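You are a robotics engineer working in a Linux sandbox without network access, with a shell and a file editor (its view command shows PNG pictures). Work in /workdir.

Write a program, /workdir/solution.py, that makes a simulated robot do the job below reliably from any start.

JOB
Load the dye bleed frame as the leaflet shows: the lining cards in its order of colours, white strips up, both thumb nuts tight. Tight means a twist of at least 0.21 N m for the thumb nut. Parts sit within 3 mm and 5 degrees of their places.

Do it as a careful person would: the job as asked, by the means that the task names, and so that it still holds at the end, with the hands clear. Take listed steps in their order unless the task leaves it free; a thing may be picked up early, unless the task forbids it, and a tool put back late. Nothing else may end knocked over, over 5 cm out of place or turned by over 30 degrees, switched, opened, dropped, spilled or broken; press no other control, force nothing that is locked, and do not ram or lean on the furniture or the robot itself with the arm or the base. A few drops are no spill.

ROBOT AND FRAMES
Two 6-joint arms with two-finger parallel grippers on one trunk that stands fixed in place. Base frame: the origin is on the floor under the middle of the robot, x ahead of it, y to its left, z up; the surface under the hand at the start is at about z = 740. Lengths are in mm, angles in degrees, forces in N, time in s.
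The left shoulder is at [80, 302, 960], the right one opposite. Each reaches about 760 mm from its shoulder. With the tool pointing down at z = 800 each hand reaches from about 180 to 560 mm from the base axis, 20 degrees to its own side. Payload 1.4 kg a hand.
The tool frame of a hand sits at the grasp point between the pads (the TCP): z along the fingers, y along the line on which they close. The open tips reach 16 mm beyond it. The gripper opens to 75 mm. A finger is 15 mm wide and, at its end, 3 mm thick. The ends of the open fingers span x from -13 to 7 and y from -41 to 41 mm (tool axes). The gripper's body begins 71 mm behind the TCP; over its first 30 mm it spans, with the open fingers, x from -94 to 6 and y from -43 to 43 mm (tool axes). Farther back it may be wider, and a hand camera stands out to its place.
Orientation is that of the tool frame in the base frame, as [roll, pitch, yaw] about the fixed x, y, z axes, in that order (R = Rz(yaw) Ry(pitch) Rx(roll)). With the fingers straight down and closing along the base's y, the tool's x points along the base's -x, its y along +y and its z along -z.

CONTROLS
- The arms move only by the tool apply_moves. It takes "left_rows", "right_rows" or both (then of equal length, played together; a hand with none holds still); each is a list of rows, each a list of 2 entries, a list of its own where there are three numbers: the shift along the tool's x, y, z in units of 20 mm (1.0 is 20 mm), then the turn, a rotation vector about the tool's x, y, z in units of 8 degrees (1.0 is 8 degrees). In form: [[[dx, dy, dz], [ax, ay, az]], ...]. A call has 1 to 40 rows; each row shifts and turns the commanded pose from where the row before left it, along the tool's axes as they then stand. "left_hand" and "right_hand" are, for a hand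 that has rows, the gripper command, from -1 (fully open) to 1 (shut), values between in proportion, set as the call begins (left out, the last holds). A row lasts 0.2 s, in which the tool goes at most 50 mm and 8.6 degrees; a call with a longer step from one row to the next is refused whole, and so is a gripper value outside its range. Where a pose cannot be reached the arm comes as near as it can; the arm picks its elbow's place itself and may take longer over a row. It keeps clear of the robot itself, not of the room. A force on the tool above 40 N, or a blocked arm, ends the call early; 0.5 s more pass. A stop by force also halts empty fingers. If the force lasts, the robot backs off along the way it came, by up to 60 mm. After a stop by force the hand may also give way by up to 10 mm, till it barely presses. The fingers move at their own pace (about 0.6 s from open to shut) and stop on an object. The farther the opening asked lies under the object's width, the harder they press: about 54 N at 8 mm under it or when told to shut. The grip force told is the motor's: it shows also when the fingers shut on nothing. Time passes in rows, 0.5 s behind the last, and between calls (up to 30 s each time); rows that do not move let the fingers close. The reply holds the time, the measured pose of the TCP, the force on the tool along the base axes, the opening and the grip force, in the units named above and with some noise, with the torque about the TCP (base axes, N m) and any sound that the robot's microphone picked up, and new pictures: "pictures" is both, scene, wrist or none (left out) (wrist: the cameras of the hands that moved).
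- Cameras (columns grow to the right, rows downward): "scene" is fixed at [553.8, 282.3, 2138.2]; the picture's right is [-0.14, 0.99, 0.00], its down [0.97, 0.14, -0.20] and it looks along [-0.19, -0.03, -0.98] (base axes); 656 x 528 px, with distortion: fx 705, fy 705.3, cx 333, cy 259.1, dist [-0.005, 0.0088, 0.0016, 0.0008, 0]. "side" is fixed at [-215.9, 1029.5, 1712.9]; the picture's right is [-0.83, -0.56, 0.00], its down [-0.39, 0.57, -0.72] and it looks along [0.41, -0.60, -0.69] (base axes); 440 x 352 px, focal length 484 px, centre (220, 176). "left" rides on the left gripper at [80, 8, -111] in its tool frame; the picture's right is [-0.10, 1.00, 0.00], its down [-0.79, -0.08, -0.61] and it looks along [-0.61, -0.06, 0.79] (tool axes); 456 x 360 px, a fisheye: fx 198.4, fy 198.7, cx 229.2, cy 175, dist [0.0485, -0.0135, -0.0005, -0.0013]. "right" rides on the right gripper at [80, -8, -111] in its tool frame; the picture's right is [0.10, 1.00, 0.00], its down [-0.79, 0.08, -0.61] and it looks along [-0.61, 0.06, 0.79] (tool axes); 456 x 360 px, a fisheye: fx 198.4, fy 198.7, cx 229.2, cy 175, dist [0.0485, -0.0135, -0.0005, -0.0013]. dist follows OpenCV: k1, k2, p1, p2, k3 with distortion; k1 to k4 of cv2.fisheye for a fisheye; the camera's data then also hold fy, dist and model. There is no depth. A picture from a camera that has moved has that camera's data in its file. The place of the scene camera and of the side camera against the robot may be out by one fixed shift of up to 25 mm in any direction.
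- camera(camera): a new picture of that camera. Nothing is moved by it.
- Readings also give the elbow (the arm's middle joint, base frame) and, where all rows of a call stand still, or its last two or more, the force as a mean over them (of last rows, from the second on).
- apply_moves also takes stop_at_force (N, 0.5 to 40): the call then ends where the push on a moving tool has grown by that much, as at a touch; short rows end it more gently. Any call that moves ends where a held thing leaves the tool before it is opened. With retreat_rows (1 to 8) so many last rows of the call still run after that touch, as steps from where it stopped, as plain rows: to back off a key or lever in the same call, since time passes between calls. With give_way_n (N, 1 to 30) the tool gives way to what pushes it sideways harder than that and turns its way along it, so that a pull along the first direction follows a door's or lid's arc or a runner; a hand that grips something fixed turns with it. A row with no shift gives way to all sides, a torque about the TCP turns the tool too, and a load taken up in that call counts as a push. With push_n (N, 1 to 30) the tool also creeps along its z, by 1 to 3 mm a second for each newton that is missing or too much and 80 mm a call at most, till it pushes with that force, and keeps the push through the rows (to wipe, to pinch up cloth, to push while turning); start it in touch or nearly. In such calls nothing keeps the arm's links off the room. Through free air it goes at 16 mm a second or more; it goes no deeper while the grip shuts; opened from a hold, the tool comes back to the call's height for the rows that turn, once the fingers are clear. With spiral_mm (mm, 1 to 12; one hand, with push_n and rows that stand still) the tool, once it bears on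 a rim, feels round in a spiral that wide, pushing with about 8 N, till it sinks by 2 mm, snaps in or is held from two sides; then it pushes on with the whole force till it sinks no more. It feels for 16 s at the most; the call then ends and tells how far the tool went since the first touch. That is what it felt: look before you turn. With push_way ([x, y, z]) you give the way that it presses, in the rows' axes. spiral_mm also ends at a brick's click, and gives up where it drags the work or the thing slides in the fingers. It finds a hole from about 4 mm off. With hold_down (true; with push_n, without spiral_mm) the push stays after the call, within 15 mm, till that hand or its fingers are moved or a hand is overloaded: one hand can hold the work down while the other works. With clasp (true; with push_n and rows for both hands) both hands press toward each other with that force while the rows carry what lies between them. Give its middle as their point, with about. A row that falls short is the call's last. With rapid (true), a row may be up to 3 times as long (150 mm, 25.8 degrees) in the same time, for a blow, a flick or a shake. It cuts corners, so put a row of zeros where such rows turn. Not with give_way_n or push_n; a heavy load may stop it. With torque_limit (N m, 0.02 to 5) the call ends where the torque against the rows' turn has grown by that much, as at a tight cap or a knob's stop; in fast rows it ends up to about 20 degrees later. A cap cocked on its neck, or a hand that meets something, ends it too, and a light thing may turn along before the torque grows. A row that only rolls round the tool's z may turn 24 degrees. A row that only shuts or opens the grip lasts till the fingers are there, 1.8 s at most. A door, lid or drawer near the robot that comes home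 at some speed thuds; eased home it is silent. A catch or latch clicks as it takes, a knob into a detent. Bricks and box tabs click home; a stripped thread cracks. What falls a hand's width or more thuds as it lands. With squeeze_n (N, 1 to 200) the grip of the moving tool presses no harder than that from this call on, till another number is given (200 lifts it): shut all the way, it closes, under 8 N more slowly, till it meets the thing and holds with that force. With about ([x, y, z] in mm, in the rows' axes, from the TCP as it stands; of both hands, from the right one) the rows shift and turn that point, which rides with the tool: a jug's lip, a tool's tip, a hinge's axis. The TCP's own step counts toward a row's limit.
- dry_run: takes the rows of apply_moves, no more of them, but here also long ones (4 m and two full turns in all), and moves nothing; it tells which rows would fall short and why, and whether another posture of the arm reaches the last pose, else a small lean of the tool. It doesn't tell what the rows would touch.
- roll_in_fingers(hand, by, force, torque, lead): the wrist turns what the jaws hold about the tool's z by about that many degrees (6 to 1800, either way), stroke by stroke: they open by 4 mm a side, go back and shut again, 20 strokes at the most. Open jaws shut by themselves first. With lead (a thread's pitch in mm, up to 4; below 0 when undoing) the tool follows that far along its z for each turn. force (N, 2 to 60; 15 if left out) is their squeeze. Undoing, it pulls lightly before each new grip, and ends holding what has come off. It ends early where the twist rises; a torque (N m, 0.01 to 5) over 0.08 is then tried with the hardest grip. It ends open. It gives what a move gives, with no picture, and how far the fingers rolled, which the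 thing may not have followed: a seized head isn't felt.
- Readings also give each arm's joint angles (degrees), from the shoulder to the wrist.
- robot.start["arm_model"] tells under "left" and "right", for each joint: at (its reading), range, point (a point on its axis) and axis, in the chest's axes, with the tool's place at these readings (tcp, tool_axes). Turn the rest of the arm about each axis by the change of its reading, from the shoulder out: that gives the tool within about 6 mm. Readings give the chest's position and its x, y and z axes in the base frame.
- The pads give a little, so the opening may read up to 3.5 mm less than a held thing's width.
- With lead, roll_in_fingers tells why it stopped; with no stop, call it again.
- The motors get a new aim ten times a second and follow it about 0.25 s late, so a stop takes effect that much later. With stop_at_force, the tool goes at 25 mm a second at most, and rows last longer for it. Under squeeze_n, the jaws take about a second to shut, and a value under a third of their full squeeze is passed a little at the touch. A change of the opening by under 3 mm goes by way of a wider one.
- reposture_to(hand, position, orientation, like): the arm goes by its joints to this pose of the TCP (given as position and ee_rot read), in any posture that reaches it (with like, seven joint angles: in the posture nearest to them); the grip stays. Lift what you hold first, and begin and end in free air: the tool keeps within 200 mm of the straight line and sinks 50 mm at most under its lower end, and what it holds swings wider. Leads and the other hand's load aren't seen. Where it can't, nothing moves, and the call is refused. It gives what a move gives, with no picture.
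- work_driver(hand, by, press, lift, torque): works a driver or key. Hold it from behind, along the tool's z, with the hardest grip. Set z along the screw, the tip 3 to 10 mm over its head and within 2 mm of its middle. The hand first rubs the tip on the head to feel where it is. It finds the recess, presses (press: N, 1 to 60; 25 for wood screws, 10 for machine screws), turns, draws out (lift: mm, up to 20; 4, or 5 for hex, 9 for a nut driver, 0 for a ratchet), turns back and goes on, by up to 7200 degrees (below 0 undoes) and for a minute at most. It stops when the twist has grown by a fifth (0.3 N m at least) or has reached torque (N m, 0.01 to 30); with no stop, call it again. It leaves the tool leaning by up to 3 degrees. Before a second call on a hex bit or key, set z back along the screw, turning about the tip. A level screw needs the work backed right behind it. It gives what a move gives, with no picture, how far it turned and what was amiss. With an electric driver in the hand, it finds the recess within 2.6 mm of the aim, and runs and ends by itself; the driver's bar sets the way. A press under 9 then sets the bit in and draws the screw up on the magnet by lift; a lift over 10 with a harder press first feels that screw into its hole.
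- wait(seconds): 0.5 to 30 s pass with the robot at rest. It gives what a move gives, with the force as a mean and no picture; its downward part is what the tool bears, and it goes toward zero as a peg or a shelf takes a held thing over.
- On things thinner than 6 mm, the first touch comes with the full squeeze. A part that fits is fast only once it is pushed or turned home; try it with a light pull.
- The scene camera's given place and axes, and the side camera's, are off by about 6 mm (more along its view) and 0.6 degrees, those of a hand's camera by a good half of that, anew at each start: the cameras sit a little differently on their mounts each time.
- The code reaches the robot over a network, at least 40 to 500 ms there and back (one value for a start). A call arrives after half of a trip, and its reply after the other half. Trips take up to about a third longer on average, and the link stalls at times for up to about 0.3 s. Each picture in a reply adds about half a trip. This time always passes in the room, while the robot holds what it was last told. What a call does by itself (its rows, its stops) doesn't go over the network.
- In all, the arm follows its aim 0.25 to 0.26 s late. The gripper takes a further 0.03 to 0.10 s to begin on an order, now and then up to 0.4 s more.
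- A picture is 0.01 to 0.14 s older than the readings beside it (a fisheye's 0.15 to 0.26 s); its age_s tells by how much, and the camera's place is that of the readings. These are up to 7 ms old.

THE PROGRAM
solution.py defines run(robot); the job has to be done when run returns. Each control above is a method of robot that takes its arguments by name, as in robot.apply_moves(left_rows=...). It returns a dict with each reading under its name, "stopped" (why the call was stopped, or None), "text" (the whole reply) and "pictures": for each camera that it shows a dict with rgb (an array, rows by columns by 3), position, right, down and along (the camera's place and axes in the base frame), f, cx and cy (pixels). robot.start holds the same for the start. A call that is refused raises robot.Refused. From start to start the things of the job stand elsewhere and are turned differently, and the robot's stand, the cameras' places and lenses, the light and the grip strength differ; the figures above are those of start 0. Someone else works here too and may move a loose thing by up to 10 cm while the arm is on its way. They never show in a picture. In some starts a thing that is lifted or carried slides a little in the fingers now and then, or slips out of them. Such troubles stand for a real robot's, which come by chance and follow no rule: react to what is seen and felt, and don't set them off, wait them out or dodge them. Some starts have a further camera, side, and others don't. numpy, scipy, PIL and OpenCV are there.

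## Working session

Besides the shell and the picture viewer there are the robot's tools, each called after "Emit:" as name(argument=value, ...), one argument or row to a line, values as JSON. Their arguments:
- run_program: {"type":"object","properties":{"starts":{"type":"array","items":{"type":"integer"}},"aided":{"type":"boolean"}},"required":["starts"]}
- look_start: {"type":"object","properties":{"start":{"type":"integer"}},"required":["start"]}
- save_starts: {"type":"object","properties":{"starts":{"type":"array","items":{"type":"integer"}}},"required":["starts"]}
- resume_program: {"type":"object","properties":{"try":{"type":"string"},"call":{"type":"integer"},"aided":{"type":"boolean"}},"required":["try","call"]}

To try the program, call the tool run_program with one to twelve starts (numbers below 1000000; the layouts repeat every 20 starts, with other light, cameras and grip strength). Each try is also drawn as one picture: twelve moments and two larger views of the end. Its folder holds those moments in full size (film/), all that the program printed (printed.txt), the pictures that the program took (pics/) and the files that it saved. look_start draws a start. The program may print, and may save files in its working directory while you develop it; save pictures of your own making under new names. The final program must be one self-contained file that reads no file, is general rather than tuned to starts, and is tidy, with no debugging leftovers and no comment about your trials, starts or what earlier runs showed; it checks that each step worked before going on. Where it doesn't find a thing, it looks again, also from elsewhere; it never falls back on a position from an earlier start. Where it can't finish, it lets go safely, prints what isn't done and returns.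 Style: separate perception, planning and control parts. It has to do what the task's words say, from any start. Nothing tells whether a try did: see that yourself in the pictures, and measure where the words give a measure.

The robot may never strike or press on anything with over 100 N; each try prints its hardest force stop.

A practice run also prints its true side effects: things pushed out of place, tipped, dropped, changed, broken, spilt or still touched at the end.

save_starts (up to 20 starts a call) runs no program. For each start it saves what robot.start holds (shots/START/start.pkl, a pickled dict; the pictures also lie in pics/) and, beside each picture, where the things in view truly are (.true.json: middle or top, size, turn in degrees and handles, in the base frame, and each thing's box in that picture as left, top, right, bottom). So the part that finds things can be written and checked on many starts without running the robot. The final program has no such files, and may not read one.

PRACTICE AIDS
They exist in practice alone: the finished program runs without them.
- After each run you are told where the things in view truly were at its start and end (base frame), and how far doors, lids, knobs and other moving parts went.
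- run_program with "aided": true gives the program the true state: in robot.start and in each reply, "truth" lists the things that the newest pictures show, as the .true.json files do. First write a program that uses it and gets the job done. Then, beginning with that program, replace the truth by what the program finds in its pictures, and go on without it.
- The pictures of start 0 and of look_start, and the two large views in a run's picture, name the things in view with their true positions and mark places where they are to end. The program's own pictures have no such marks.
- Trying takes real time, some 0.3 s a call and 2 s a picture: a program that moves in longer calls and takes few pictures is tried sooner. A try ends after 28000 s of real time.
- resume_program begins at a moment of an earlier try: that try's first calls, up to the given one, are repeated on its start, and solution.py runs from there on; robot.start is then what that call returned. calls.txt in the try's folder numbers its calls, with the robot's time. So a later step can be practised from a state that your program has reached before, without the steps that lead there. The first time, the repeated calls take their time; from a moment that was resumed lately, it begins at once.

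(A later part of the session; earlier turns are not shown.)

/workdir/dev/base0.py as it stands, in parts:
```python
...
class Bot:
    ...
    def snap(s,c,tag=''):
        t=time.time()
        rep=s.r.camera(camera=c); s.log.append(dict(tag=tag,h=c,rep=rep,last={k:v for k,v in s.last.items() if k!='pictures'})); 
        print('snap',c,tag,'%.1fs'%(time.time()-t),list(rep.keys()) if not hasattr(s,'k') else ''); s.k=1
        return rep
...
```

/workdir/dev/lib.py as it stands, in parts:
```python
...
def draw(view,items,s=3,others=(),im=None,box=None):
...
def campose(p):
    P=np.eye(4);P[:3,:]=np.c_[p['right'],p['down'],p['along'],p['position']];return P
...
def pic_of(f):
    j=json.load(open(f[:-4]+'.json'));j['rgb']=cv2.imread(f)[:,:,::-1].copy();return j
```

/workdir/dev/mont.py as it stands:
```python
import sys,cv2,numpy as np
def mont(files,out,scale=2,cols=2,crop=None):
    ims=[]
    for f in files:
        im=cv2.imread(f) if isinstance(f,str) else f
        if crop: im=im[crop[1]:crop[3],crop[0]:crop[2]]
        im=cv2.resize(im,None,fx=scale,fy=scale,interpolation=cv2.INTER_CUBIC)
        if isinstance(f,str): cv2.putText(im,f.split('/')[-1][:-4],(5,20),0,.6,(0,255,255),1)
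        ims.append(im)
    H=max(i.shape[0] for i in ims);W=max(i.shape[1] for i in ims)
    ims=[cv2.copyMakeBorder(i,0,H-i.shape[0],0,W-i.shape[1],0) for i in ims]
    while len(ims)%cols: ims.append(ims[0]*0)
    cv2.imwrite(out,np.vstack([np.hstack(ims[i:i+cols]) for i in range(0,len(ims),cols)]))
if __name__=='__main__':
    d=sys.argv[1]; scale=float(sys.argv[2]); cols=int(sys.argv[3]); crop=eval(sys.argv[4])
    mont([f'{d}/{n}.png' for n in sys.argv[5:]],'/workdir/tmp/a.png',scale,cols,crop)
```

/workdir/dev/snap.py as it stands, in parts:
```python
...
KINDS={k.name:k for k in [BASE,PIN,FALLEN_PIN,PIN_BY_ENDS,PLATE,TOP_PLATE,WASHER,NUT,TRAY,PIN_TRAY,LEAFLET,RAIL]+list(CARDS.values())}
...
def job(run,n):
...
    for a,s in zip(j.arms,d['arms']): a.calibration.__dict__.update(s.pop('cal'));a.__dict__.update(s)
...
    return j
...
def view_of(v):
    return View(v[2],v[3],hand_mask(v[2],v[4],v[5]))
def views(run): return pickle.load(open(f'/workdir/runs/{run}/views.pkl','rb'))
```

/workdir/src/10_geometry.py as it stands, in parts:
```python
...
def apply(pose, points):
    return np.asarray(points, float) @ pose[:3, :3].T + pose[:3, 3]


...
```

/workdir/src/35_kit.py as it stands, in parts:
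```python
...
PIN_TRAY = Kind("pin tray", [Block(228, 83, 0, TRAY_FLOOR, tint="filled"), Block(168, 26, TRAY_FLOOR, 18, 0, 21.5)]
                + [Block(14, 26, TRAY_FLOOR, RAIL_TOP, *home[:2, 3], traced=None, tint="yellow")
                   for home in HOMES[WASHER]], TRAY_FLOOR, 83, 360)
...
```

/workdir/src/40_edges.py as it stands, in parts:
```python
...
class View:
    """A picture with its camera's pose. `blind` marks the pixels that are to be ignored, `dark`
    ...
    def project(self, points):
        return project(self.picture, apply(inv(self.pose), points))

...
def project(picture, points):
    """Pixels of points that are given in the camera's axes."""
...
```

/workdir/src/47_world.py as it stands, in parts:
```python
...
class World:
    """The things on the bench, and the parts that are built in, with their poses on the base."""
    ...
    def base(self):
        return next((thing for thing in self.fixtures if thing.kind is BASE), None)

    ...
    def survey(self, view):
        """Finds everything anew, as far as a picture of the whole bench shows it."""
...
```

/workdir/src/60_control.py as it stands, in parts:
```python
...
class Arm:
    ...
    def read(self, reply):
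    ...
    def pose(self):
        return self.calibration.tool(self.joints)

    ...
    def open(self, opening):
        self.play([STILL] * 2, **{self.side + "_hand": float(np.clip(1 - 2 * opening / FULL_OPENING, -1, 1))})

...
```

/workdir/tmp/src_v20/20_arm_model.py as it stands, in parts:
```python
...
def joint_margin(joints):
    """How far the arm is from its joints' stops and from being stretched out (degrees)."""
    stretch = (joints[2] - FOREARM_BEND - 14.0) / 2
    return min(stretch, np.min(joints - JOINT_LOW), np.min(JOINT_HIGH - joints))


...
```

```bash
cd /workdir && cat dev/v.py dev/h1.py dev/snap.py dev/lib.py dev/g2.py; ls dev
```

```text
import cv2,glob,numpy as np,sys,os
# v.py RUN x0,y0,x1,y1 scale cols n n n
run=sys.argv[1];box=eval(sys.argv[2]);s=float(sys.argv[3]);cols=int(sys.argv[4]);ims=[]
for n in sys.argv[5:]:
    f=sorted(glob.glob(f'/workdir/runs/{run}/v{int(n):03d}*'))[0];im=cv2.imread(f)
    if box: im=im[box[1]:box[3],box[0]:box[2]]
    im=cv2.resize(im,None,fx=s,fy=s,interpolation=cv2.INTER_AREA);cv2.putText(im,os.path.basename(f)[1:-4],(4,14),0,.45,(0,255,255),1);ims.append(im)
H=max(i.shape[0] for i in ims);W=max(i.shape[1] for i in ims)
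ims=[cv2.copyMakeBorder(i,0,H-i.shape[0],0,W-i.shape[1],0) for i in ims]
while len(ims)%cols: ims.append(ims[0]*0)
if os.path.exists('/workdir/tmp/a.png'): os.remove('/workdir/tmp/a.png')
cv2.imwrite('/workdir/tmp/a.png',np.vstack([np.hstack(ims[i:i+cols]) for i in range(0,len(ims),cols)]))
exec(open('/workdir/dev/snap.py').read())
run,nums=sys.argv[1],[int(x) for x in sys.argv[2:]]
V,F=views(run);ims=[]
for n,tag,vi,kn,p0,p1,oth in F:
    if n in nums:
        v=view_of(V[vi]);k=KINDS[kn]
        raw=cv2.resize(v.rgb[:,:,::-1],None,fx=4,fy=4,interpolation=cv2.INTER_CUBIC)
        a=draw(v,[(k.solids,p1)],4,box=(640,420));c=draw(v,[],4)
        o=visible_outline(v,k.solids,p1);px=v.project(apply(p1,o[:,:3]));cc=((px.min(0)+px.max(0))/2*4).astype(int)
        ims.append(np.hstack([cv2.getRectSubPix(raw,(640,420),(float(cc[0]),float(cc[1]))),a]))
cv2.imwrite('/workdir/tmp/a.png',np.vstack(ims))
exec(open('/workdir/dev/lib.py').read())
KINDS={k.name:k for k in [BASE,PIN,FALLEN_PIN,PIN_BY_ENDS,PLATE,TOP_PLATE,WASHER,NUT,TRAY,PIN_TRAY,LEAFLET,RAIL]+list(CARDS.values())}
class R:
    start=start(0)
    class Refused(Exception): pass
def job(run,n):
    d=pickle.load(open(f'/workdir/runs/{run}/snap%02d.pkl'%n,'rb'));j=Job(R());w=j.world;T=lambda t:Thing(KINDS[t[0]],t[1],at_home=t[2] if len(t)>2 else t[0] in('pin','washer'))
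    for a,s in zip(j.arms,d['arms']): a.calibration.__dict__.update(s.pop('cal'));a.__dict__.update(s)
    j.scene_error=d['err'];w.outline=d['outline'];w.leaflet=T(d['leaflet']);w.fixtures=[T(t) for t in d['fixtures']];w.loose=[T(t) for t in d['loose']];w.built=[(KINDS[k],s) for k,s in d['built']];j.call=d['call']
    return j
SLOTS=assembly(list(CARDS))
def describe(g):
    t=g.grip[:3,:3];return 'yaw %.0f lean %.0f side %.0f off %.0f'%(g.yaw,np.degrees(np.arcsin(t[0,2])),np.degrees(np.arcsin(t[2,1])),g.grip[0,3])
def view_of(v):
    return View(v[2],v[3],hand_mask(v[2],v[4],v[5]))
def views(run): return pickle.load(open(f'/workdir/runs/{run}/views.pkl','rb'))
import pickle,time,glob,json,sys
for f in sorted(glob.glob('/workdir/src/[1-7]*.py')): exec(compile(open(f).read(),f,'exec'))
np.set_printoptions(precision=2,suppress=True,linewidth=200)
sys.path.insert(0,'/workdir/dev')
from mont import mont
def rpose(s,h):
    P=shift(*s[h+'_position']);P[:3,:3]=Rotation.from_euler('xyz',s[h+'_ee_rot'],degrees=True).as_matrix();return P
def start(i): return pickle.load(open(f'/workdir/shots/{i}/start.pkl','rb'))
def draw(view,items,s=3,others=(),im=None,box=None):
    if im is None: im=cv2.resize(view.rgb[:,:,::-1],None,fx=s,fy=s,interpolation=cv2.INTER_CUBIC)
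    allp=[]
    for solids,pose in items:
        o=visible_outline(view,solids,pose,[x for x in list(items)+list(others) if x[1] is not pose])
        for (u,v),t in zip(view.project(apply(pose,o[:,:3])),o[:,6]):
            allp.append((u,v));cv2.circle(im,(int(round(((u+.5)*s-.5)*4)),int(round(((v+.5)*s-.5)*4))),3,{0:(0,0,255),1:(255,0,255),-1:(0,255,0)}[int(t)],-1,cv2.LINE_AA,2)
    if box is not None and allp:
        c=((np.min(allp,0)+np.max(allp,0))/2*s).astype(int);im=cv2.getRectSubPix(im,(box[0],box[1]),(float(c[0]),float(c[1])))
    return im
def campose(p):
    P=np.eye(4);P[:3,:]=np.c_[p['right'],p['down'],p['along'],p['position']];return P
def true_things(i):
    T={}
    for f in glob.glob(f'/workdir/shots/{i}/pics/*.true.json'):
        for t in json.load(open(f))['things']: T[(t['name'],)+tuple(np.round(t['centre']))]=t
    return list(T.values())
def use(name):
    s=open(f'/workdir/dev/{name}.py').read();i=s.rfind("\nif __name__");exec(s[:i] if i>0 else s,globals())
def pic_of(f):
    j=json.load(open(f[:-4]+'.json'));j['rgb']=cv2.imread(f)[:,:,::-1].copy();return j
exec(open('/workdir/dev/lib.py').read())
ims=[]
for run,k in (('022_start19',2),('019_start0',4),('019_start0',2),('019_start2',3)):
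    fs=sorted(glob.glob(f'/workdir/runs/{run}/pics/*scene.png'));a,b=pic_of(fs[1]),pic_of(fs[k])
    w=World();w.survey(View(a,campose(a)));v=View(b,campose(b),earlier=a)
    for t in [t for t in w.loose if t.kind is PIN]: w.loose.remove(t)
    v=v.within(np.c_[w.outline,np.full(len(w.outline),BENCH)]).without([w.leaflet.shape])
    R=[]
    for score,pose in spot(v,FALLEN_PIN,BENCH_MIDDLE,BENCH_EXTENT,1.5,5):
        f=fit_level(v,FALLEN_PIN,pose,4,[]);R.append('%.2f*%.2f=%.2f (%.0f %.0f)'%(score,f.support,score*(.2+f.support),*pose[:2,3]))
    print(run,R)
an1.py
an2.py
an3.py
an4.py
an5.py
an6.py
an7.py
an8.py
base0.py
c1.py
c10.py
c11.py
c12.py
c2.py
c3.py
c4.py
c5.py
c6.py
c7.py
c8.py
c9.py
cam0.py
caught.py
d9.py
drops.py
e1.py
e2.py
e3.py
e4.py
ed.py
f1.py
f2.py
fit0.py
fits.py
g1.py
g2.py
h1.py
h2.py
h3.py
h4.py
h5.py
h6.py
kin1.py
lib.py
lint.py
mont.py
p1.py
p2.py
p3.py
pindrop.py
plan1.py
plan2.py
q1.py
q10.py
q2.py
q3.py
q4.py
q5.py
q6.py
q7.py
q8.py
q9.py
s1.py
s2.py
s3.py
snap.py
t1.py
t2.py
t3.py
t4.py
t5.py
t6.py
trace.py
v.py
x0.py
x1.py
x2.py
x3.py
x4.py
x5.py
x6.py
```

```bash
cd /workdir && python3 dev/v.py 025_start2000 None 0.6 2 26 28 31 33; grep -n "^ *7[0-9]\b" runs/025_start2000/calls.txt | cut -c1-250 | head; ls runs/025_start2000 | head -20; ls runs/025_start2000/film
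```

```text
70:70 150.3 s apply_moves
71:71 151.3 s apply_moves
72:72 152.2 s apply_moves
73:73 153.2 s apply_moves
74:74 154.2 s apply_moves
75:75 155.1 s apply_moves
76:76 155.9 s apply_moves
77:77 156.9 s apply_moves
78:78 157.9 s apply_moves
79:79 158.9 s apply_moves
calls.txt
film
film.png
out.txt
pics
printed.txt
snap00.pkl
solution.py
v001_survey.jpg
v002_sight.jpg
v003_sight.jpg
v004_sight.jpg
v005_sight.jpg
v006_sight.jpg
v007_sight.jpg
v008_sight.jpg
v009_sight.jpg
v010_survey.jpg
v011_leaflet.jpg
v012_levelpintray.jpg
00_0s.png
01_34s.png
02_90s.png
03_125s.png
04_178s.png
05_270s.png
06_327s.png
07_458s.png
08_501s.png
09_549s.png
10_631s.png
11_673s.png
```

View /workdir/tmp/a.png

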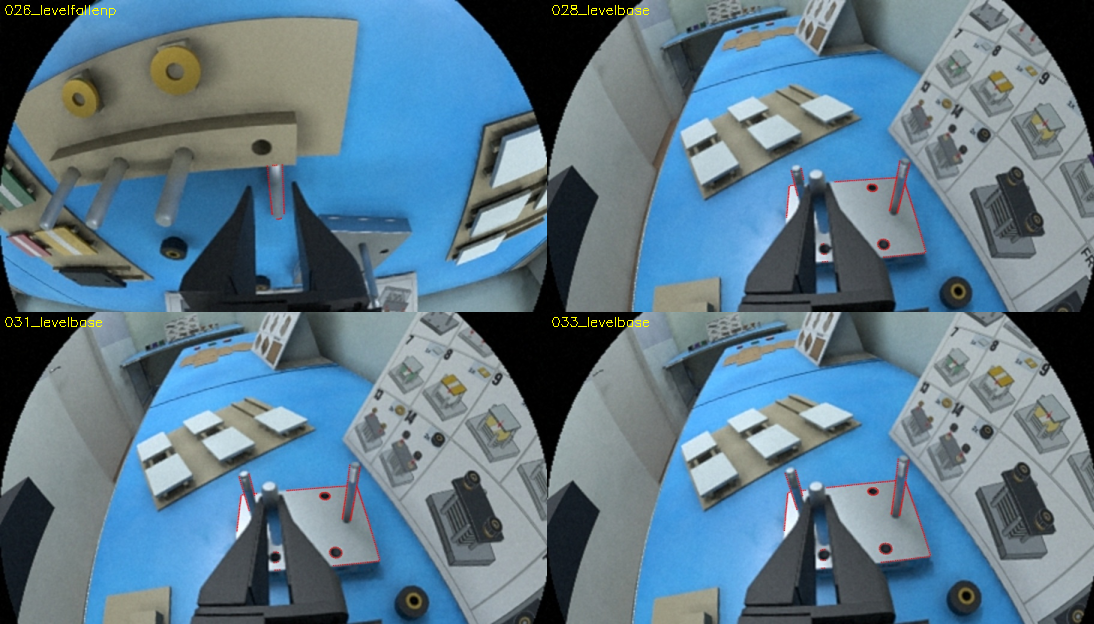

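View /workdir/runs/025_start2000/film/04_178s.png

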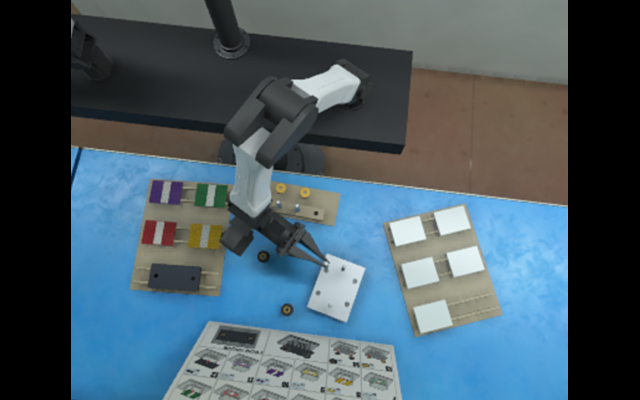

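```bash
cd /workdir && cat > dev/k1.py <<'E'
exec(open('/workdir/dev/snap.py').read())
V,F=views(sys.argv[1])
for v in V:
    if int(sys.argv[2])<=v[0]<=int(sys.argv[3]): print(v[0],v[1],v[6],joint_margin(v[6]))
E
python3 dev/k1.py 025_start2000 55 105
```

```text
60 left [  8.14  20.06 130.67  14.6   89.35   6.33] 44.33003885882724
62 left [ 27.75  67.59  78.4   78.52 156.98 -42.65] 9.481457157610166
64 left [ 27.77  70.28  76.91  77.93 157.05 -43.45] 10.073949674139257
75 left [ 27.77  72.48  72.23  84.91 156.86 -39.31] 3.0874596737247515
86 left [ 27.67  71.17  75.02  80.77 156.87 -41.91] 7.22874160782456
89 left [ 27.77  71.17  75.24  80.27 156.85 -43.15] 7.732315186844687
92 left [ 28.89  46.4  113.69  23.86 162.97 -85.35] 15.033905931833885
94 left [ 28.6   52.14 112.19  18.07 162.99 -87.01] 15.008437477712334
96 left [ 28.31  52.17 111.93  18.63 162.92 -85.98] 15.081113330263122
99 left [ 28.6   54.47 111.3   16.94 162.91 -86.08] 15.086888850257424
103 left [ 28.77  55.86 110.54  16.87 165.38 -86.48] 12.623901411347106
```

```bash
cd /workdir && for d in runs/025_start*; do echo "## $d"; awk '/enter 18.0/{l=$NF; on=(l>35)} on&&/enter 18|  at \[|passed|CAUGHT|NOT DOWN|TROUBLE|settle False|let go/{print} /=== FILL/{on=0}' $d/out.txt | cut -c1-130 | head -14; done
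```

```text
## runs/025_start2000
 142.8 #62  enter 18.0 tilt 0 drop 0.5 lean 76
 145.4 #64       at [-3.2  0.6 37.8] T-est [0.6 1.9 2.2] tilt 179/0
 155.1 #74     settle False [  7.04  -3.4  -22.87  -1.01  -0.56  -1.23]
 155.9 #75       at [-5.7  1.6 44.5] T-est [1.  1.9 2.5] tilt 178/1
 165.6 #85     settle False [  6.88  -4.07 -19.4   -0.26  -0.71  -0.72]
 166.4 #86       at [-4.   1.1 40.4] T-est [0.4 2.  2.6] tilt 179/1
 173.3 #89       at [-3.9  1.  40. ] T-est [0.8 2.1 2. ] tilt 178/2
 173.3 #89   CAUGHT 18.0 pin
 178.3 #92       at [ 3.   0.3 49.5] T-est [ 1.7  1.  24.5] tilt 179/0
 178.3 #92  enter 18.0 tilt 0 drop 0.5 lean 76
 180.9 #94       at [-1.5  1.6 20.5] T-est [ 1.6  1.8 24.5] tilt 179/1
 182.8 #96       at [-1.7 -0.2 20.7] T-est [ 1.9  1.7 24.3] tilt 179/1
 186.2 #99       at [-1.6 -0.   8.5] T-est [ 1.   1.3 24.5] tilt 179/1
 186.2 #99   passed 18.0 pin
## runs/025_start2001
## runs/025_start2002
## runs/025_start2003
 186.8 #71  enter 18.0 tilt 0 drop 0.5 lean 75
 190.0 #73       at [ 1.9  1.  19.2] T-est [ 0.3 -1.5 -0.2] tilt 1/1
 193.5 #76       at [ 3.1 -2.7 22.5] T-est [-1.7 -1.4 -0.5] tilt 1/0
 198.1 #80       at [ 0.2 -2.1 21.3] T-est [-1.2 -1.8 -0.3] tilt 1/1
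 210.1 #90       at [-3.3 -4.1 20.4] T-est [ 1.   0.8 -0.4] tilt 2/2
 222.3 #100     settle False [-0.35 -1.08  0.39 -0.04 -0.79  0.15]
 223.2 #101       at [ 3.7  0.4 21.2] T-est [-1.7 -2.  -1.2] tilt 1/1
 230.3 #106       at [-1.3 -7.2 18.3] T-est [ 0.8  0.  -0.3] tilt 1/1
 230.3 #106   CAUGHT 18.0 pin
 234.2 #109       at [-1.8  0.7 50.2] T-est [ 1.5 -0.   0.8] tilt 0/1
 234.2 #109  enter 18.0 tilt 0 drop 0.5 lean 75
 237.3 #111       at [ 2.4  1.1 18.8] T-est [-1.  -0.6  1.2] tilt 0/1
 243.3 #116       at [ 4.   0.8 19.7] T-est [-2.6 -3.3  1.3] tilt 1/1
 251.5 #123       at [-2.6 -3.  21.3] T-est [-0.8 -1.5  0.7] tilt 1/1
## runs/025_start2004
 167.8 #63  enter 18.0 tilt 0 drop 0.5 lean 75
 171.3 #65       at [-3.1 -7.  34.1] T-est [ 0.2 -0.4  0.9] tilt 2/2
 184.2 #75     settle False [ -0.29   1.07 -13.88   0.65   1.8    0.42]
 185.3 #76       at [-2.5 -6.9 35. ] T-est [0.6 0.1 1. ] tilt 3/2
 198.3 #86     settle False [  0.72   1.06 -14.73   1.67   1.     1.31]
 199.4 #87       at [-2.2 -6.  35.8] T-est [ 1.1 -0.5  1.3] tilt 2/2
 206.8 #90       at [-1.3 -8.3 38.5] T-est [ 0.3 -0.   0.6] tilt 4/4
 206.8 #90   CAUGHT 18.0 pin
 210.9 #93       at [ 1.7 -0.  46.6] T-est [ 0.5 -0.6 21.4] tilt 0/1
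 210.9 #93  enter 18.0 tilt 0 drop 0.5 lean 75
 214.3 #95       at [ 1.  -0.5 21.4] T-est [ 1.2 -0.1 21.6] tilt 0/1
 226.0 #104       at [-0.7 -0.4 18.6] T-est [ 1.  -0.6 21.4] tilt 1/1
 230.7 #107       at [-1.5 -2.1 13.2] T-est [ 0.6  0.3 21.8] tilt 1/0
 230.7 #107   passed 18.0 pin
## runs/025_start2005
 149.2 #63  enter 18.0 tilt 0 drop 0.5 lean 75
 152.0 #65       at [-4.2 -3.5 35.2] T-est [-1.   1.3  0.8] tilt 1/1
 161.7 #75     settle False [  3.16  -3.29 -16.79  -2.21   2.45   0.76]
 162.4 #76       at [-5.9 -3.7 38.3] T-est [-0.5  0.7  0.8] tilt 4/3
 172.1 #86     settle False [  3.07  -2.23 -17.38  -2.31   2.53   0.89]
 172.9 #87       at [-6.  -4.1 38.2] T-est [-0.3  1.1  0.8] tilt 4/4
 180.2 #90       at [-8.3 -5.  42.5] T-est [-1.1  0.9  1.6] tilt 6/6
 180.2 #90   CAUGHT 18.0 pin
 183.4 #93       at [ 1.7  2.3 46.6] T-est [-1.1  0.5 26.4] tilt 1/1
 183.4 #93  enter 18.0 tilt 0 drop 0.5 lean 75
 186.0 #95       at [-0.5 -0.4 22.8] T-est [-0.2  0.9 26.2] tilt 0/0
 192.6 #102       at [ 0.3 -0.6 18.3] T-est [-0.7  1.1 25.7] tilt 1/0
 195.9 #105       at [-0.1 -0.5 10.2] T-est [-0.4  1.  25.8] tilt 1/0
 195.9 #105   passed 18.0 pin
## runs/025_start2008
 149.1 #65  enter 18.0 tilt 0 drop 0.5 lean 76
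 151.8 #67       at [-3.6 -2.9 35.4] T-est [ 2.  -1.3  9.6] tilt 178/1
 162.1 #77     settle False [  2.1    3.66 -10.05   1.12   0.64  -0.24]
 162.9 #78       at [-2.6 -5.7 30.5] T-est [ 1.5 -0.7  9.5] tilt 178/2
 173.0 #88     settle False [ 2.17  3.53 -9.9   1.76  0.66  0.02]
 173.8 #89       at [-2.5 -5.4 31. ] T-est [ 1.2 -1.  10. ] tilt 178/2
 179.7 #92       at [-0.9 -6.7 34.2] T-est [ 1.7 -1.1  9.9] tilt 175/4
 179.7 #92   CAUGHT 18.0 pin
 183.1 #95       at [-0.6  3.4 49.3] T-est [ 1.8 -1.5 25.7] tilt 179/1
 183.1 #95  enter 18.0 tilt 0 drop 0.5 lean 76
 185.8 #97       at [ 0.4  0.8 19.5] T-est [ 1.2 -1.1 25.5] tilt 180/0
 191.8 #103       at [-0.  -0.1 18.6] T-est [ 1.6 -1.1 26.4] tilt 179/0
 195.3 #106       at [ 0.2 -0.5 13.2] T-est [ 1.6 -0.7 25.8] tilt 180/0
 195.3 #106   passed 18.0 pin
## runs/025_start2010
 159.8 #64  enter 18.0 tilt 0 drop 0.5 lean 74
 162.8 #66       at [-1.1 -0.2 34.7] T-est [-0.6  1.6  1.3] tilt 180/0
 174.5 #76     settle False [  6.29  -5.75 -12.99  -0.06  -1.35  -0.27]
 175.5 #77       at [-1.3  0.  34.3] T-est [-0.5  0.9  0.7] tilt 179/1
 187.2 #87     settle False [  5.72  -4.58 -13.28  -0.13  -1.07  -0.04]
 188.1 #88       at [-2.3 -0.2 34.6] T-est [-0.3  1.7  1.5] tilt 179/1
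 194.7 #91       at [-2.4 -0.2 35.2] T-est [-0.5  1.7  0.8] tilt 179/1
 194.7 #91   CAUGHT 18.0 pin
 198.4 #94       at [ 2.7 -0.4 47.3] T-est [-0.6  1.6 18.7] tilt 179/1
 198.4 #94  enter 18.0 tilt 0 drop 0.5 lean 74
 201.4 #96       at [ 0.4 -0.1 20.2] T-est [ 0.3  1.2 18.8] tilt 180/1
 210.8 #104       at [-2.2  0.1 21.3] T-est [ 0.3  1.4 18.7] tilt 180/1
 215.3 #107       at [ 0.2  0.1 17.7] T-est [-0.1  1.3 18.3] tilt 179/1
 215.3 #107   CAUGHT 18.0 pin
## runs/025_start2011
 192.6 #83  enter 18.0 tilt 0 drop 0.5 lean 47
 195.6 #85       at [ 2.5  2.1 19. ] T-est [ 0.3 -0.1  0. ] tilt 180/1
 205.5 #94       at [-0.3 -0.8 20.1] T-est [-0.1 -0.2 -0.1] tilt 180/0
 209.4 #97       at [ 0.3 -0.2 11.4] T-est [ 0.1  0.1 -0.4] tilt 179/0
 209.4 #97   passed 18.0 pin
 211.8 #99       at [ 0.2 -0.1  4.4] T-est [ 0.3 -0.  -0.4] tilt 179/0
 211.8 #99   let go at [ 27.16  34.88   4.88   0.64  -0.59 -45.1 ] [-0.3 -0.7  2.4]
## runs/025_start2014
## runs/025_start2018
 157.1 #66  enter 18.0 tilt 0 drop 0.5 lean 75
 160.1 #68       at [ 2.6 -6.5 36. ] T-est [2.8 2.2 3. ] tilt 2/1
 171.6 #78     settle False [  0.29   3.93 -15.37   0.42   0.94   0.13]
 172.5 #79       at [ 3.9 -6.7 36.5] T-est [3.3 2.5 3.5] tilt 2/1
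 184.0 #89     settle False [ -0.31   3.53 -15.49   0.56   1.17   0.05]
 184.9 #90       at [ 4.3 -6.8 36.6] T-est [3.  2.7 3.4] tilt 2/1
 192.0 #93       at [ 7.7 -9.4 40.4] T-est [2.5 2.9 2.6] tilt 4/3
 192.0 #93   CAUGHT 18.0 pin
 195.7 #96       at [-0.3  1.2 46.8] T-est [ 2.9  2.5 25.2] tilt 1/0
 195.7 #96  enter 18.0 tilt 0 drop 0.5 lean 75
 198.8 #98       at [ 1.4  0.1 22.5] T-est [ 2.3  3.  25.5] tilt 1/0
 201.1 #100       at [ 1.9 -1.9 21.2] T-est [ 3.2  2.1 25.8] tilt 1/0
 204.6 #103       at [ 1.  -1.3 22. ] T-est [ 3.1  2.2 25. ] tilt 1/0
 208.6 #106       at [ 0.8 -1.3 12.4] T-est [ 3.   2.3 25.6] tilt 1/0
## runs/025_start2019
 184.7 #81  enter 18.0 tilt 0 drop 0.5 lean 47
 187.7 #83       at [ 1.   1.2 17.9] T-est [ 0.1  1.9 17.1] tilt 1/1
 199.6 #93     settle False [ 0.29  1.44 -0.18 -0.21  0.21  0.18]
 200.6 #94       at [-2.3 -1.  20.6] T-est [ 0.2  2.2 17.4] tilt 1/1
 202.8 #96       at [-0.8 -0.  19.6] T-est [-0.1  1.9 17.4] tilt 1/0
 206.9 #99       at [-0.5  0.1 10.8] T-est [ 0.3  2.3 17.2] tilt 1/0
 206.9 #99   passed 18.0 pin
 209.4 #101       at [-0.2  0.1  1.3] T-est [ 0.2  2.2 17.7] tilt 1/0
 209.4 #101   let go at [ 26.81  35.14   0.84  -0.05  -0.08 -90.  ] [-1.9  1.5 -0.5]
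 354.5 #180  enter 18.0 tilt 0 drop 0.5 lean 75
 357.8 #182       at [-4.  -0.4 35.6] T-est [ 0.7  0.1 -0.6] tilt 179/1
 369.2 #192     settle False [  1.87  -2.32 -15.09  -0.91   0.64   0.2 ]
 370.1 #193       at [-5.1 -0.2 36.3] T-est [ 0.5  0.1 -0.3] tilt 179/1
 382.1 #203     settle False [  2.24  -0.85 -18.84  -3.17   1.42   0.29]
```

```bash
cd /workdir && for d in runs/025_start*; do echo "## $d"; grep -A2 "DROP at" $d/out.txt | grep -v "TROUBLE\|--" | grep DROP | cut -c1-100; grep -A8 "DROP at" $d/out.txt | grep "true pins" | cut -c1-200; done; cat > dev/k2.py <<'E'
exec(open('/workdir/dev/snap.py').read())
ims=[]
for d in sorted(glob.glob('/workdir/runs/025_start*')):
    fs=sorted(glob.glob(d+'/pics/*scene.png'))
    a,b=pic_of(fs[0]),pic_of(fs[1]) 
    j=job(d.split('/')[-1],0);w=j.world;t=[t for t in w.fixtures if t.kind is PIN_TRAY][0]
    print(d,len(fs),[f.split('/')[-1] for f in fs[:3]])
    k=2 if np.abs(a['rgb'].astype(int)-b['rgb']).mean()<100 and fs[0].split('/')[-1].startswith('000') else 1
    b=pic_of(fs[k])
    v=View(b,campose(b)@j.scene_error);c=v.project((t.pose[:3,3]+w.base.pose[:3,3])/2)
    im=cv2.getRectSubPix(b['rgb'][:,:,::-1].copy(),(130,110),(float(c[0]),float(c[1])));im=cv2.resize(im,None,fx=3,fy=3,interpolation=cv2.INTER_CUBIC)
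    cv2.putText(im,d[-4:],(4,14),0,.5,(0,255,255),1);ims.append(im)
cv2.imwrite('/workdir/tmp/a.png',np.vstack([np.hstack(ims[i:i+4]) for i in range(0,12,4)]))
E
python3 dev/k2.py | tail -2
```

```text
## runs/025_start2000
  86.6 #36 DROP at [334.82 258.83 786.93]
  96.7 #41    true pins [([373.0, 254.0, 745.0], -94.0, 90)] est [([373.0, 256.0, 740.0], 176, 0)]
## runs/025_start2001
  86.0 #37 DROP at [476.96 293.53 787.45]
 549.3 #247 DROP at [476.29 311.82 782.87]
  96.5 #42    true pins [([473.0, 308.0, 756.0], -100.0, 66)] est [([458.0, 302.0, 752.0], 151, 23)]
 559.8 #252    true pins [([476.0, 307.0, 755.0], -95.0, 67)] est [([420.0, 202.0, 758.0], 69, 0)]
## runs/025_start2002
  89.9 #36 DROP at [380.21 295.23 785.21]
 581.5 #232 DROP at [438.91 275.88 804.25]
 100.7 #41    true pins [] est []
 592.8 #237    true pins [] est []
## runs/025_start2003
 119.2 #43 DROP at [441.84 318.21 783.58]
 791.0 #462 DROP at [426.88 213.56 781.57]
 130.2 #48    true pins [([448.0, 361.0, 745.0], 14.0, 90)] est [([461.0, 365.0, 740.0], 103, 0)]
 802.5 #467    true pins [([292.0, 41.0, 745.0], 117.0, 90), ([452.0, 211.0, 745.0], -89.0, 90)] est [([461.0, 212.0, 740.0], 170, 0)]
## runs/025_start2004
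  98.5 #36 DROP at [528.32 251.92 788.64]
 765.0 #410 DROP at [525.53 123.58 782.15]
 111.0 #41    true pins [([515.0, 206.0, 745.0], -34.0, 90)] est [([525.0, 211.0, 740.0], 57, 0)]
 777.8 #415    true pins [([373.0, 275.0, 745.0], 64.0, 90)] est [([380.0, 281.0, 740.0], 151, 0), ([480.0, 97.0, 757.0], 76, 25)]
## runs/025_start2005
  89.2 #36 DROP at [408.32 192.02 791.59]
 595.7 #295 DROP at [311.83 131.99 789.61]
 103.8 #41    true pins [([401.0, 212.0, 745.0], 29.0, 90)] est [([393.0, 218.0, 740.0], 119, 0)]
 606.7 #300    true pins [([393.0, 177.0, 745.0], 153.0, 90), ([382.0, 92.0, 745.0], -169.0, 90)] est [([626.0, -33.0, 740.0], -156, 0), ([389.0, 182.0, 740.0], 60, 0)]
## runs/025_start2008
  88.5 #38 DROP at [402.43 258.94 782.24]
 877.1 #610 DROP at [409.94 110.36 789.4 ]
  98.7 #43    true pins [([443.0, 261.0, 745.0], -90.0, 90)] est [([432.0, 258.0, 740.0], 6, 0)]
 888.6 #615    true pins [([432.0, 142.0, 745.0], -31.0, 90)] est [([423.0, 138.0, 740.0], 53, 0)]
## runs/025_start2010
  95.2 #36 DROP at [326.97 267.9  788.78]
 824.9 #409 DROP at [379.02 156.15 786.46]
 106.1 #41    true pins [([366.0, 267.0, 745.0], -89.0, 90)] est [([363.0, 269.0, 740.0], -6, 0)]
 840.5 #414    true pins [([255.0, 600.0, 770.0], 152.0, 180), ([371.0, 183.0, 745.0], -157.0, 90)] est [([369.0, 185.0, 740.0], 115, 0), ([326.0, 153.0, 754.0], 77, 24)]
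## runs/025_start2011
  91.0 #36 DROP at [391.23 319.39 790.65]
 306.4 #162 DROP at [424.82 251.36 785.33]
 104.6 #41    true pins [([371.0, 333.0, 748.0], -141.0, 84)] est [([368.0, 339.0, 743.0], 137, 5)]
 317.7 #167    true pins [([455.0, 276.0, 774.0], 45.0, 180), ([441.0, 233.0, 745.0], 52.0, 90)] est [([439.0, 242.0, 740.0], 142, 0)]
## runs/025_start2014
  84.2 #36 DROP at [353.86 313.21 779.64]
 319.0 #154 DROP at [393.16 219.92 785.17]
  94.1 #41    true pins [([394.0, 313.0, 745.0], 3.0, 90)] est [([409.0, 318.0, 740.0], 93, 0)]
 329.4 #159    true pins [([394.0, 313.0, 745.0], 3.0, 90), ([379.0, 207.0, 755.0], -105.0, 69)] est [([409.0, 318.0, 740.0], 93, 0), ([401.0, 214.0, 742.0], 11, 5)]
## runs/025_start2018
  93.0 #37 DROP at [ 408.13 -214.79  792.83]
1454.3 #937 DROP at [ 367.64 -226.44  786.78]
 104.0 #42    true pins [([387.0, -194.0, 745.0], -133.0, 90)] est [([384.0, -197.0, 740.0], 136, 0)]
## runs/025_start2019
  86.5 #34 DROP at [460.81 293.34 790.49]
 292.8 #153 DROP at [443.82 240.18 832.72]
  97.9 #39    true pins [([445.0, 320.0, 747.0], -129.0, 86)] est [([432.0, 321.0, 742.0], 137, 4)]
 304.0 #158    true pins [([485.0, 219.0, 745.0], -124.0, 90)] est [([474.0, 220.0, 740.0], 151, 0)]
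/workdir/runs/025_start2018 32 ['000_scene.png', '006_scene.png', '058_scene.png']
/workdir/runs/025_start2019 30 ['000_scene.png', '006_scene.png', '054_scene.png']
```

View /workdir/tmp/a.png

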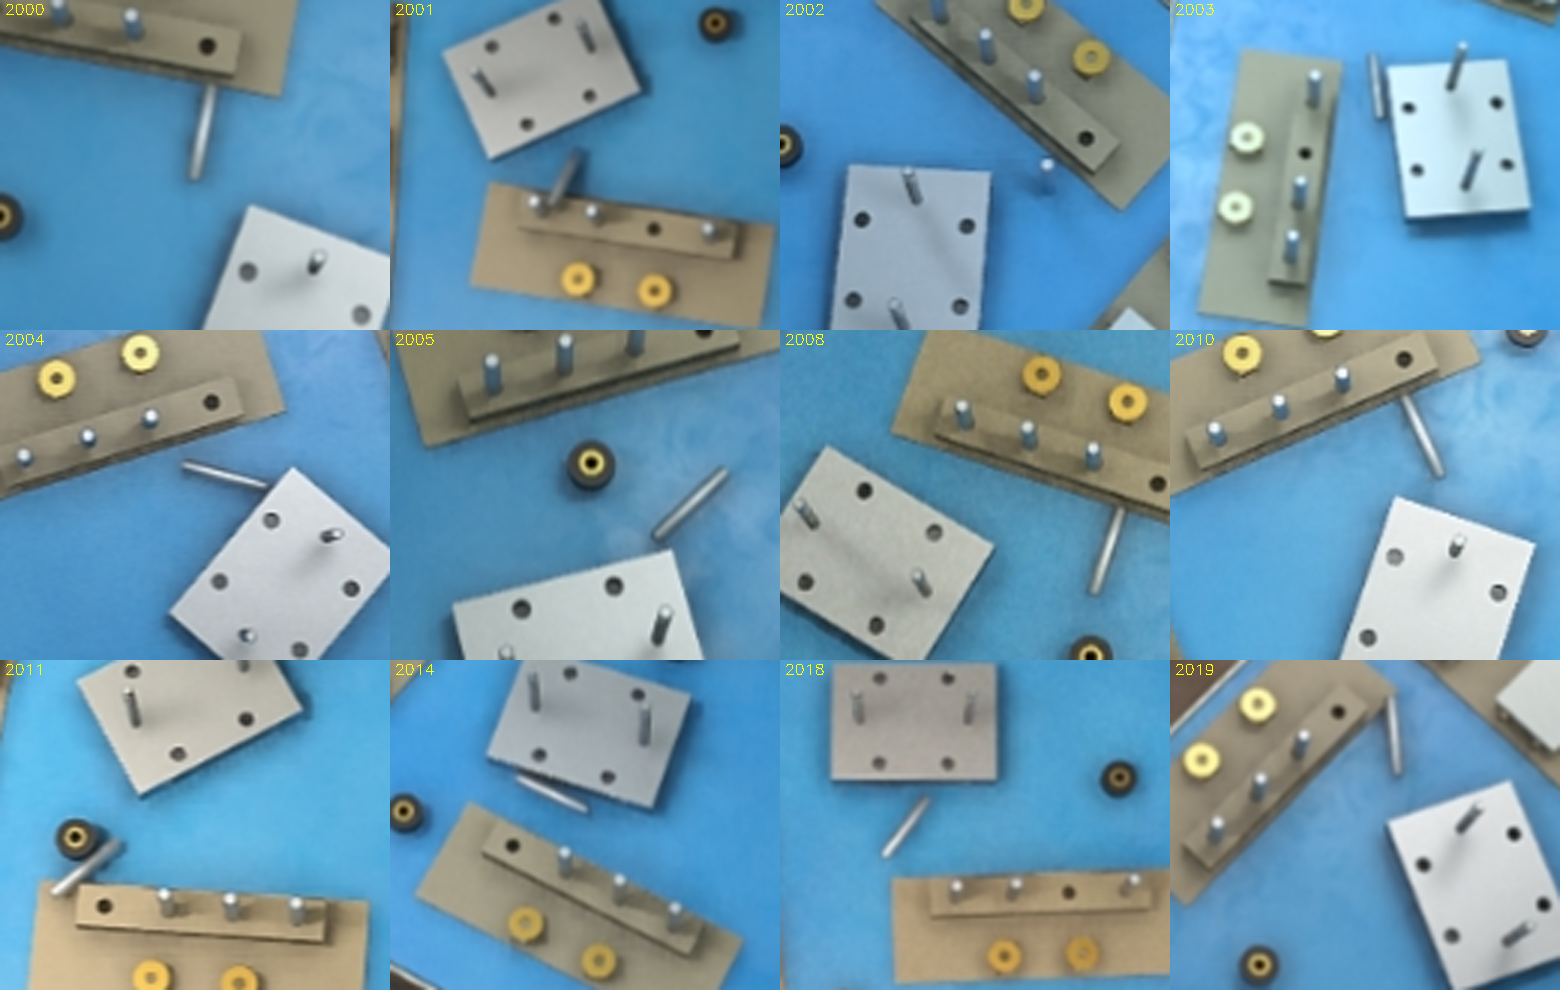

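```bash
cd /workdir && cat > dev/k3.py <<'E'
exec(open('/workdir/dev/snap.py').read())
ims=[]
for run,k in (('022_start19',2),('019_start0',4),('019_start0',2),('019_start2',3)):
    fs=sorted(glob.glob(f'/workdir/runs/{run}/pics/*scene.png'));a,b=pic_of(fs[1]),pic_of(fs[k])
    w=World();w.survey(View(a,campose(a)));t=[t for t in w.fixtures if t.kind is PIN_TRAY][0]
    v=View(b,campose(b));c=v.project((t.pose[:3,3]+w.base.pose[:3,3])/2)
    im=cv2.getRectSubPix(b['rgb'][:,:,::-1].copy(),(150,130),(float(c[0]),float(c[1])));im=cv2.resize(im,None,fx=2.5,fy=2.5,interpolation=cv2.INTER_CUBIC)
    cv2.putText(im,run,(4,14),0,.5,(0,255,255),1);ims.append(im)
cv2.imwrite('/workdir/tmp/a.png',np.hstack(ims))
E
python3 dev/k3.py; for s in 2001 2003 2004 2005 2014 2019; do echo "## $s"; grep "fallen pin\|shut\|TROUBLE\|PUT\|true pins" runs/025_start$s/out.txt | cut -c1-170 | sed -n 2,14p; done
```

```text
## 2001
  89.8 #39   shut 0.0 tips [86.89 86.89 90.16 90.15] [-1.5 -1.4  0.2]
  89.8 #39 !!! TROUBLE dropped on purpose
  96.5 #42    true pins [([473.0, 308.0, 756.0], -100.0, 66)] est [([458.0, 302.0, 752.0], 151, 23)]
 119.1 #50 pick left fallen pin [457.69 301.98 751.57]
 124.8 #53     level fallen pin [ 0.16 -6.11  0.1  -0.05 -0.04  4.81] sup 0.61 ev 1 z 11.7 v024
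 124.8 #53     level fallen pin [ 3.1   1.09 -0.26 -0.   -0.01  5.74] sup 0.60 ev 2 z 11.3 v025
 127.5 #55     level fallen pin [ 1.99 -3.17 -1.45 -0.05 -1.42 -3.99] sup 0.00 ev 0 z 11.0 v026
 127.5 #55 !!! TROUBLE the fallen pin is not where it was
 135.3 #58    true pins [([473.0, 308.0, 756.0], -100.0, 66)] est [([425.0, 226.0, 758.0], 85, 0)]
 158.5 #66 pick left fallen pin [425.05 226.05 758.  ]
 163.8 #69     level fallen pin [ 8.64 -1.53  0.19  0.    0.03 -1.72] sup 0.32 ev -4 z 18.2 v034
 163.8 #69     level fallen pin [ 5.91 -3.86  0.16  0.    0.01 -2.5 ] sup 0.27 ev -5 z 18.2 v035
 163.8 #69 !!! TROUBLE the fallen pin is not where it was
## 2003
 123.3 #45   shut 0.0 tips [83.41 83.41 85.81 85.81] [-0.9  0.2 -0.1]
 123.3 #45 !!! TROUBLE dropped on purpose
 130.2 #48    true pins [([448.0, 361.0, 745.0], 14.0, 90)] est [([461.0, 365.0, 740.0], 103, 0)]
 154.7 #56 pick left fallen pin [461.43 365.12 740.  ]
 164.2 #59     level fallen pin [ 2.11  1.21 -2.79 -0.    0.07  5.15] sup 0.61 ev 10 z -2.8 v026
 164.2 #59     level fallen pin [ 2.   -6.5  -0.66 -0.    0.   -1.73] sup 0.32 ev -7 z -0.7 v027
 167.2 #61     level fallen pin [ 0.34 -0.28 -2.04  0.    0.05 -0.15] sup 0.59 ev 4 z -2.0 v028
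 177.6 #67   shut 8.7 tips [3.44 3.39 0.75 0.7 ] [-0.6 -0.5  2.1]
 180.3 #69     held fallen pin [-0.98 -0.02  0.17 -0.    0.17  0.3 ] sup 0.76 ev 8 z 21.5 v029
 512.7 #328 PUT down left 0
 529.8 #337 !!! TROUBLE the pin does not go in as it was held
 538.1 #340    true pins [] est [([323.0, 49.0, 740.0], 108, 0)]
 563.1 #348 pick left fallen pin [323.02  49.3  740.  ]
## 2004
 102.8 #38   shut 0.0 tips [89.8  89.9  90.25 90.35] [-1.9  1.   0.5]
 102.8 #38 !!! TROUBLE dropped on purpose
 111.0 #41    true pins [([515.0, 206.0, 745.0], -34.0, 90)] est [([525.0, 211.0, 740.0], 57, 0)]
 138.0 #49 pick left fallen pin [525.   210.85 740.  ]
 146.6 #52     level fallen pin [ 4.53  2.63 -0.03  0.    0.   -0.3 ] sup 0.42 ev -3 z -0.0 v024
 146.6 #52     level fallen pin [ 1.43  1.49  0.1  -0.   -0.   -1.29] sup 0.62 ev 5 z 0.1 v025
 149.8 #54     level fallen pin [ 3.13  1.17 -0.43 -0.    0.01  2.14] sup 0.62 ev 8 z -0.4 v026
 158.6 #59   shut 8.4 tips [-0.08 -0.01  2.61  2.67] [-1.3  0.1  1.1]
 161.5 #61     held fallen pin [-0.4  -0.66 -0.02 -0.    0.04  1.33] sup 0.85 ev 4 z 20.0 v027
 465.4 #274 PUT down left 0
 491.3 #284 !!! TROUBLE the pin does not go in as it was held
 504.0 #288    true pins [([373.0, 275.0, 745.0], 64.0, 90)] est [([376.0, 285.0, 740.0], 153, 0)]
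 530.2 #296 pick left fallen pin [376.1  284.95 740.  ]
## 2005
  92.9 #38   shut 0.0 tips [89.23 89.3  89.79 89.85] [-0.8 -0.4  0.5]
  92.9 #38 !!! TROUBLE dropped on purpose
 103.8 #41    true pins [([401.0, 212.0, 745.0], 29.0, 90)] est [([393.0, 218.0, 740.0], 119, 0)]
 126.8 #49 pick left fallen pin [393.32 217.52 740.  ]
 131.6 #52     level fallen pin [-4.94 -4.16  0.12  0.    0.01 -1.72] sup 0.47 ev 2 z 0.1 v024
 131.6 #52     level fallen pin [ 1.52  0.96 -0.61 -0.   -0.08  0.08] sup 0.63 ev 8 z -0.6 v025
 134.0 #54     level fallen pin [-6.85  0.98 -1.2  -0.   -0.02 -0.45] sup 0.63 ev 8 z -1.2 v026
 141.3 #59   shut 8.5 tips [-0.52 -0.49  2.14  2.18] [-1.8  0.6  1.4]
 143.6 #61     held fallen pin [ 0.54  0.38  0.43  0.    0.28 -0.76] sup 0.75 ev 2 z 22.0 v027
 222.1 #119 !!! TROUBLE the pin does not sit right
 228.3 #121    true pins [([432.0, 145.0, 782.0], 8.0, 23)] est []
 253.9 #131   seek fallen pin [array([626.49, -67.69])] v055
 295.8 #147     level fallen pin [ 2.52 -1.01 -0.29 -0.   -0.03 -5.15] sup 0.34 ev -11 z -0.3 v062
## 2014
  88.0 #38   shut 0.0 tips [78.46 78.31 80.33 80.18] [-0.2 -0.5  0.1]
  88.0 #38 !!! TROUBLE dropped on purpose
  94.1 #41    true pins [([394.0, 313.0, 745.0], 3.0, 90)] est [([409.0, 318.0, 740.0], 93, 0)]
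 120.7 #51     level fallen pin [-0.93 -0.65 -2.12 -0.   -0.01 -1.85] sup 0.49 ev 6 z -2.1 v024
 120.7 #51     level fallen pin [-1.82  0.45 -0.18  0.    0.02 -6.03] sup 0.50 ev 3 z -0.2 v025
 120.7 #51 !!! TROUBLE the fallen pin is not where it was
 126.4 #53    true pins [([394.0, 313.0, 745.0], 3.0, 90)] est [([371.0, 312.0, 744.0], 92, 0)]
 148.6 #61 pick left fallen pin [370.54 312.17 744.  ]
 148.6 #61 !!! TROUBLE the fallen pin cannot be gripped
 158.0 #63    true pins [([394.0, 313.0, 745.0], 3.0, 90)] est [([371.0, 312.0, 755.0], 93, 22)]
 180.2 #71 pick left fallen pin [370.51 311.99 755.12]
 185.2 #74     level fallen pin [ 1.02  2.9   0.11 -0.01 -0.48 -1.08] sup 0.54 ev 7 z 15.6 v040
 185.2 #74     level fallen pin [ 0.17 -5.52  0.07  0.   -0.    4.19] sup 0.52 ev 5 z 15.2 v041
## 2019
  90.5 #36   shut 0.0 tips [88.93 89.01 89.31 89.39] [-0.1 -0.1 -0.5]
  90.5 #36 !!! TROUBLE dropped on purpose
  97.9 #39    true pins [([445.0, 320.0, 747.0], -129.0, 86)] est [([432.0, 321.0, 742.0], 137, 4)]
 122.2 #47 pick left fallen pin [432.04 320.69 742.  ]
 128.7 #50     level fallen pin [-11.6   -4.97  -1.66  -0.01   1.08   2.83] sup 0.66 ev 9 z -0.5 v023
 128.7 #50     level fallen pin [-1.33 -0.52 -1.38 -0.   -0.05  0.07] sup 0.72 ev 11 z 0.6 v024
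 131.5 #52     level fallen pin [-0.45  0.31  0.8   0.   -0.12  0.54] sup 0.81 ev 15 z 0.8 v025
 138.6 #56   shut 8.3 tips [0.41 0.46 7.48 7.52] [-0.7 -0.9  0.9]
 141.2 #58     held fallen pin [ 0.15 -0.18  0.77 -0.    1.42  1.01] sup 0.79 ev 9 z 26.6 v026
 141.2 #58 PUT down left 25
 148.5 #60     held fallen pin [-0.75  0.13  0.6  -0.    0.24  0.13] sup 0.92 ev 11 z 15.4 v027
 157.1 #66 pick left fallen pin [371.55  57.54 740.  ]
 160.7 #69     level fallen pin [11.34 -2.25 -1.29  0.   -0.01 -1.4 ] sup 0.86 ev 21 z -1.3 v028
```

View /workdir/tmp/a.png

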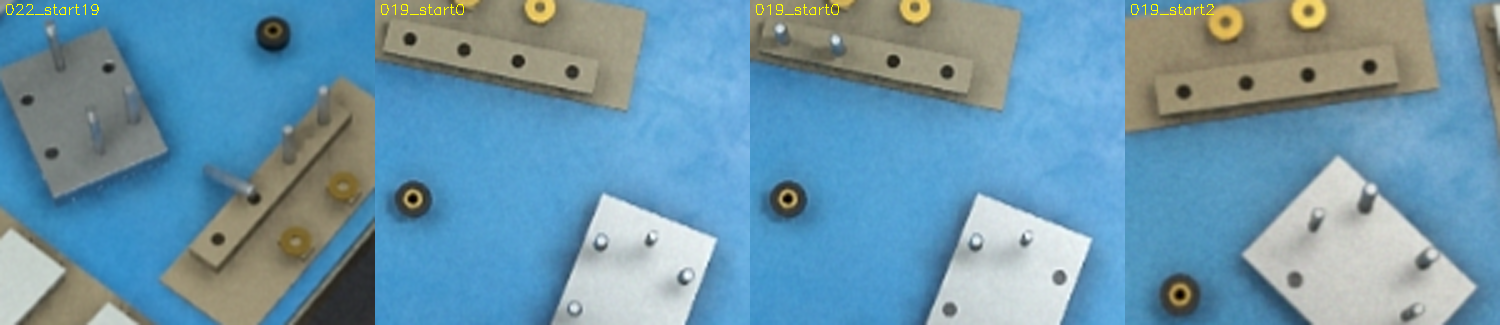

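```bash
cd /workdir && cat > dev/k4.py <<'E'
exec(open('/workdir/dev/snap.py').read())
ims=[]
for run,n in [a.split(':') for a in sys.argv[1:]]:
    V,F=views('025_start'+run)
    for m,tag,vi,kn,p0,p1,oth in F:
        if m==int(n):
            v=view_of(V[vi]);k=KINDS[kn]
            raw=cv2.resize(v.rgb[:,:,::-1],None,fx=3,fy=3,interpolation=cv2.INTER_CUBIC)
            a=draw(v,[(k.solids,p1)],3);cc=v.project(apply(p1,[0,0,5]))*3
            ims.append(np.vstack([cv2.getRectSubPix(x,(300,330),(float(cc[0]),float(cc[1]))) for x in (raw,a)]))
            cv2.putText(ims[-1],run+':'+n,(4,14),0,.5,(0,255,255),1)
cv2.imwrite('/workdir/tmp/a.png',np.hstack(ims))
E
python3 dev/k4.py 2001:25 2003:26 2004:25 2005:25 2014:24
```

```text
(no output)
```

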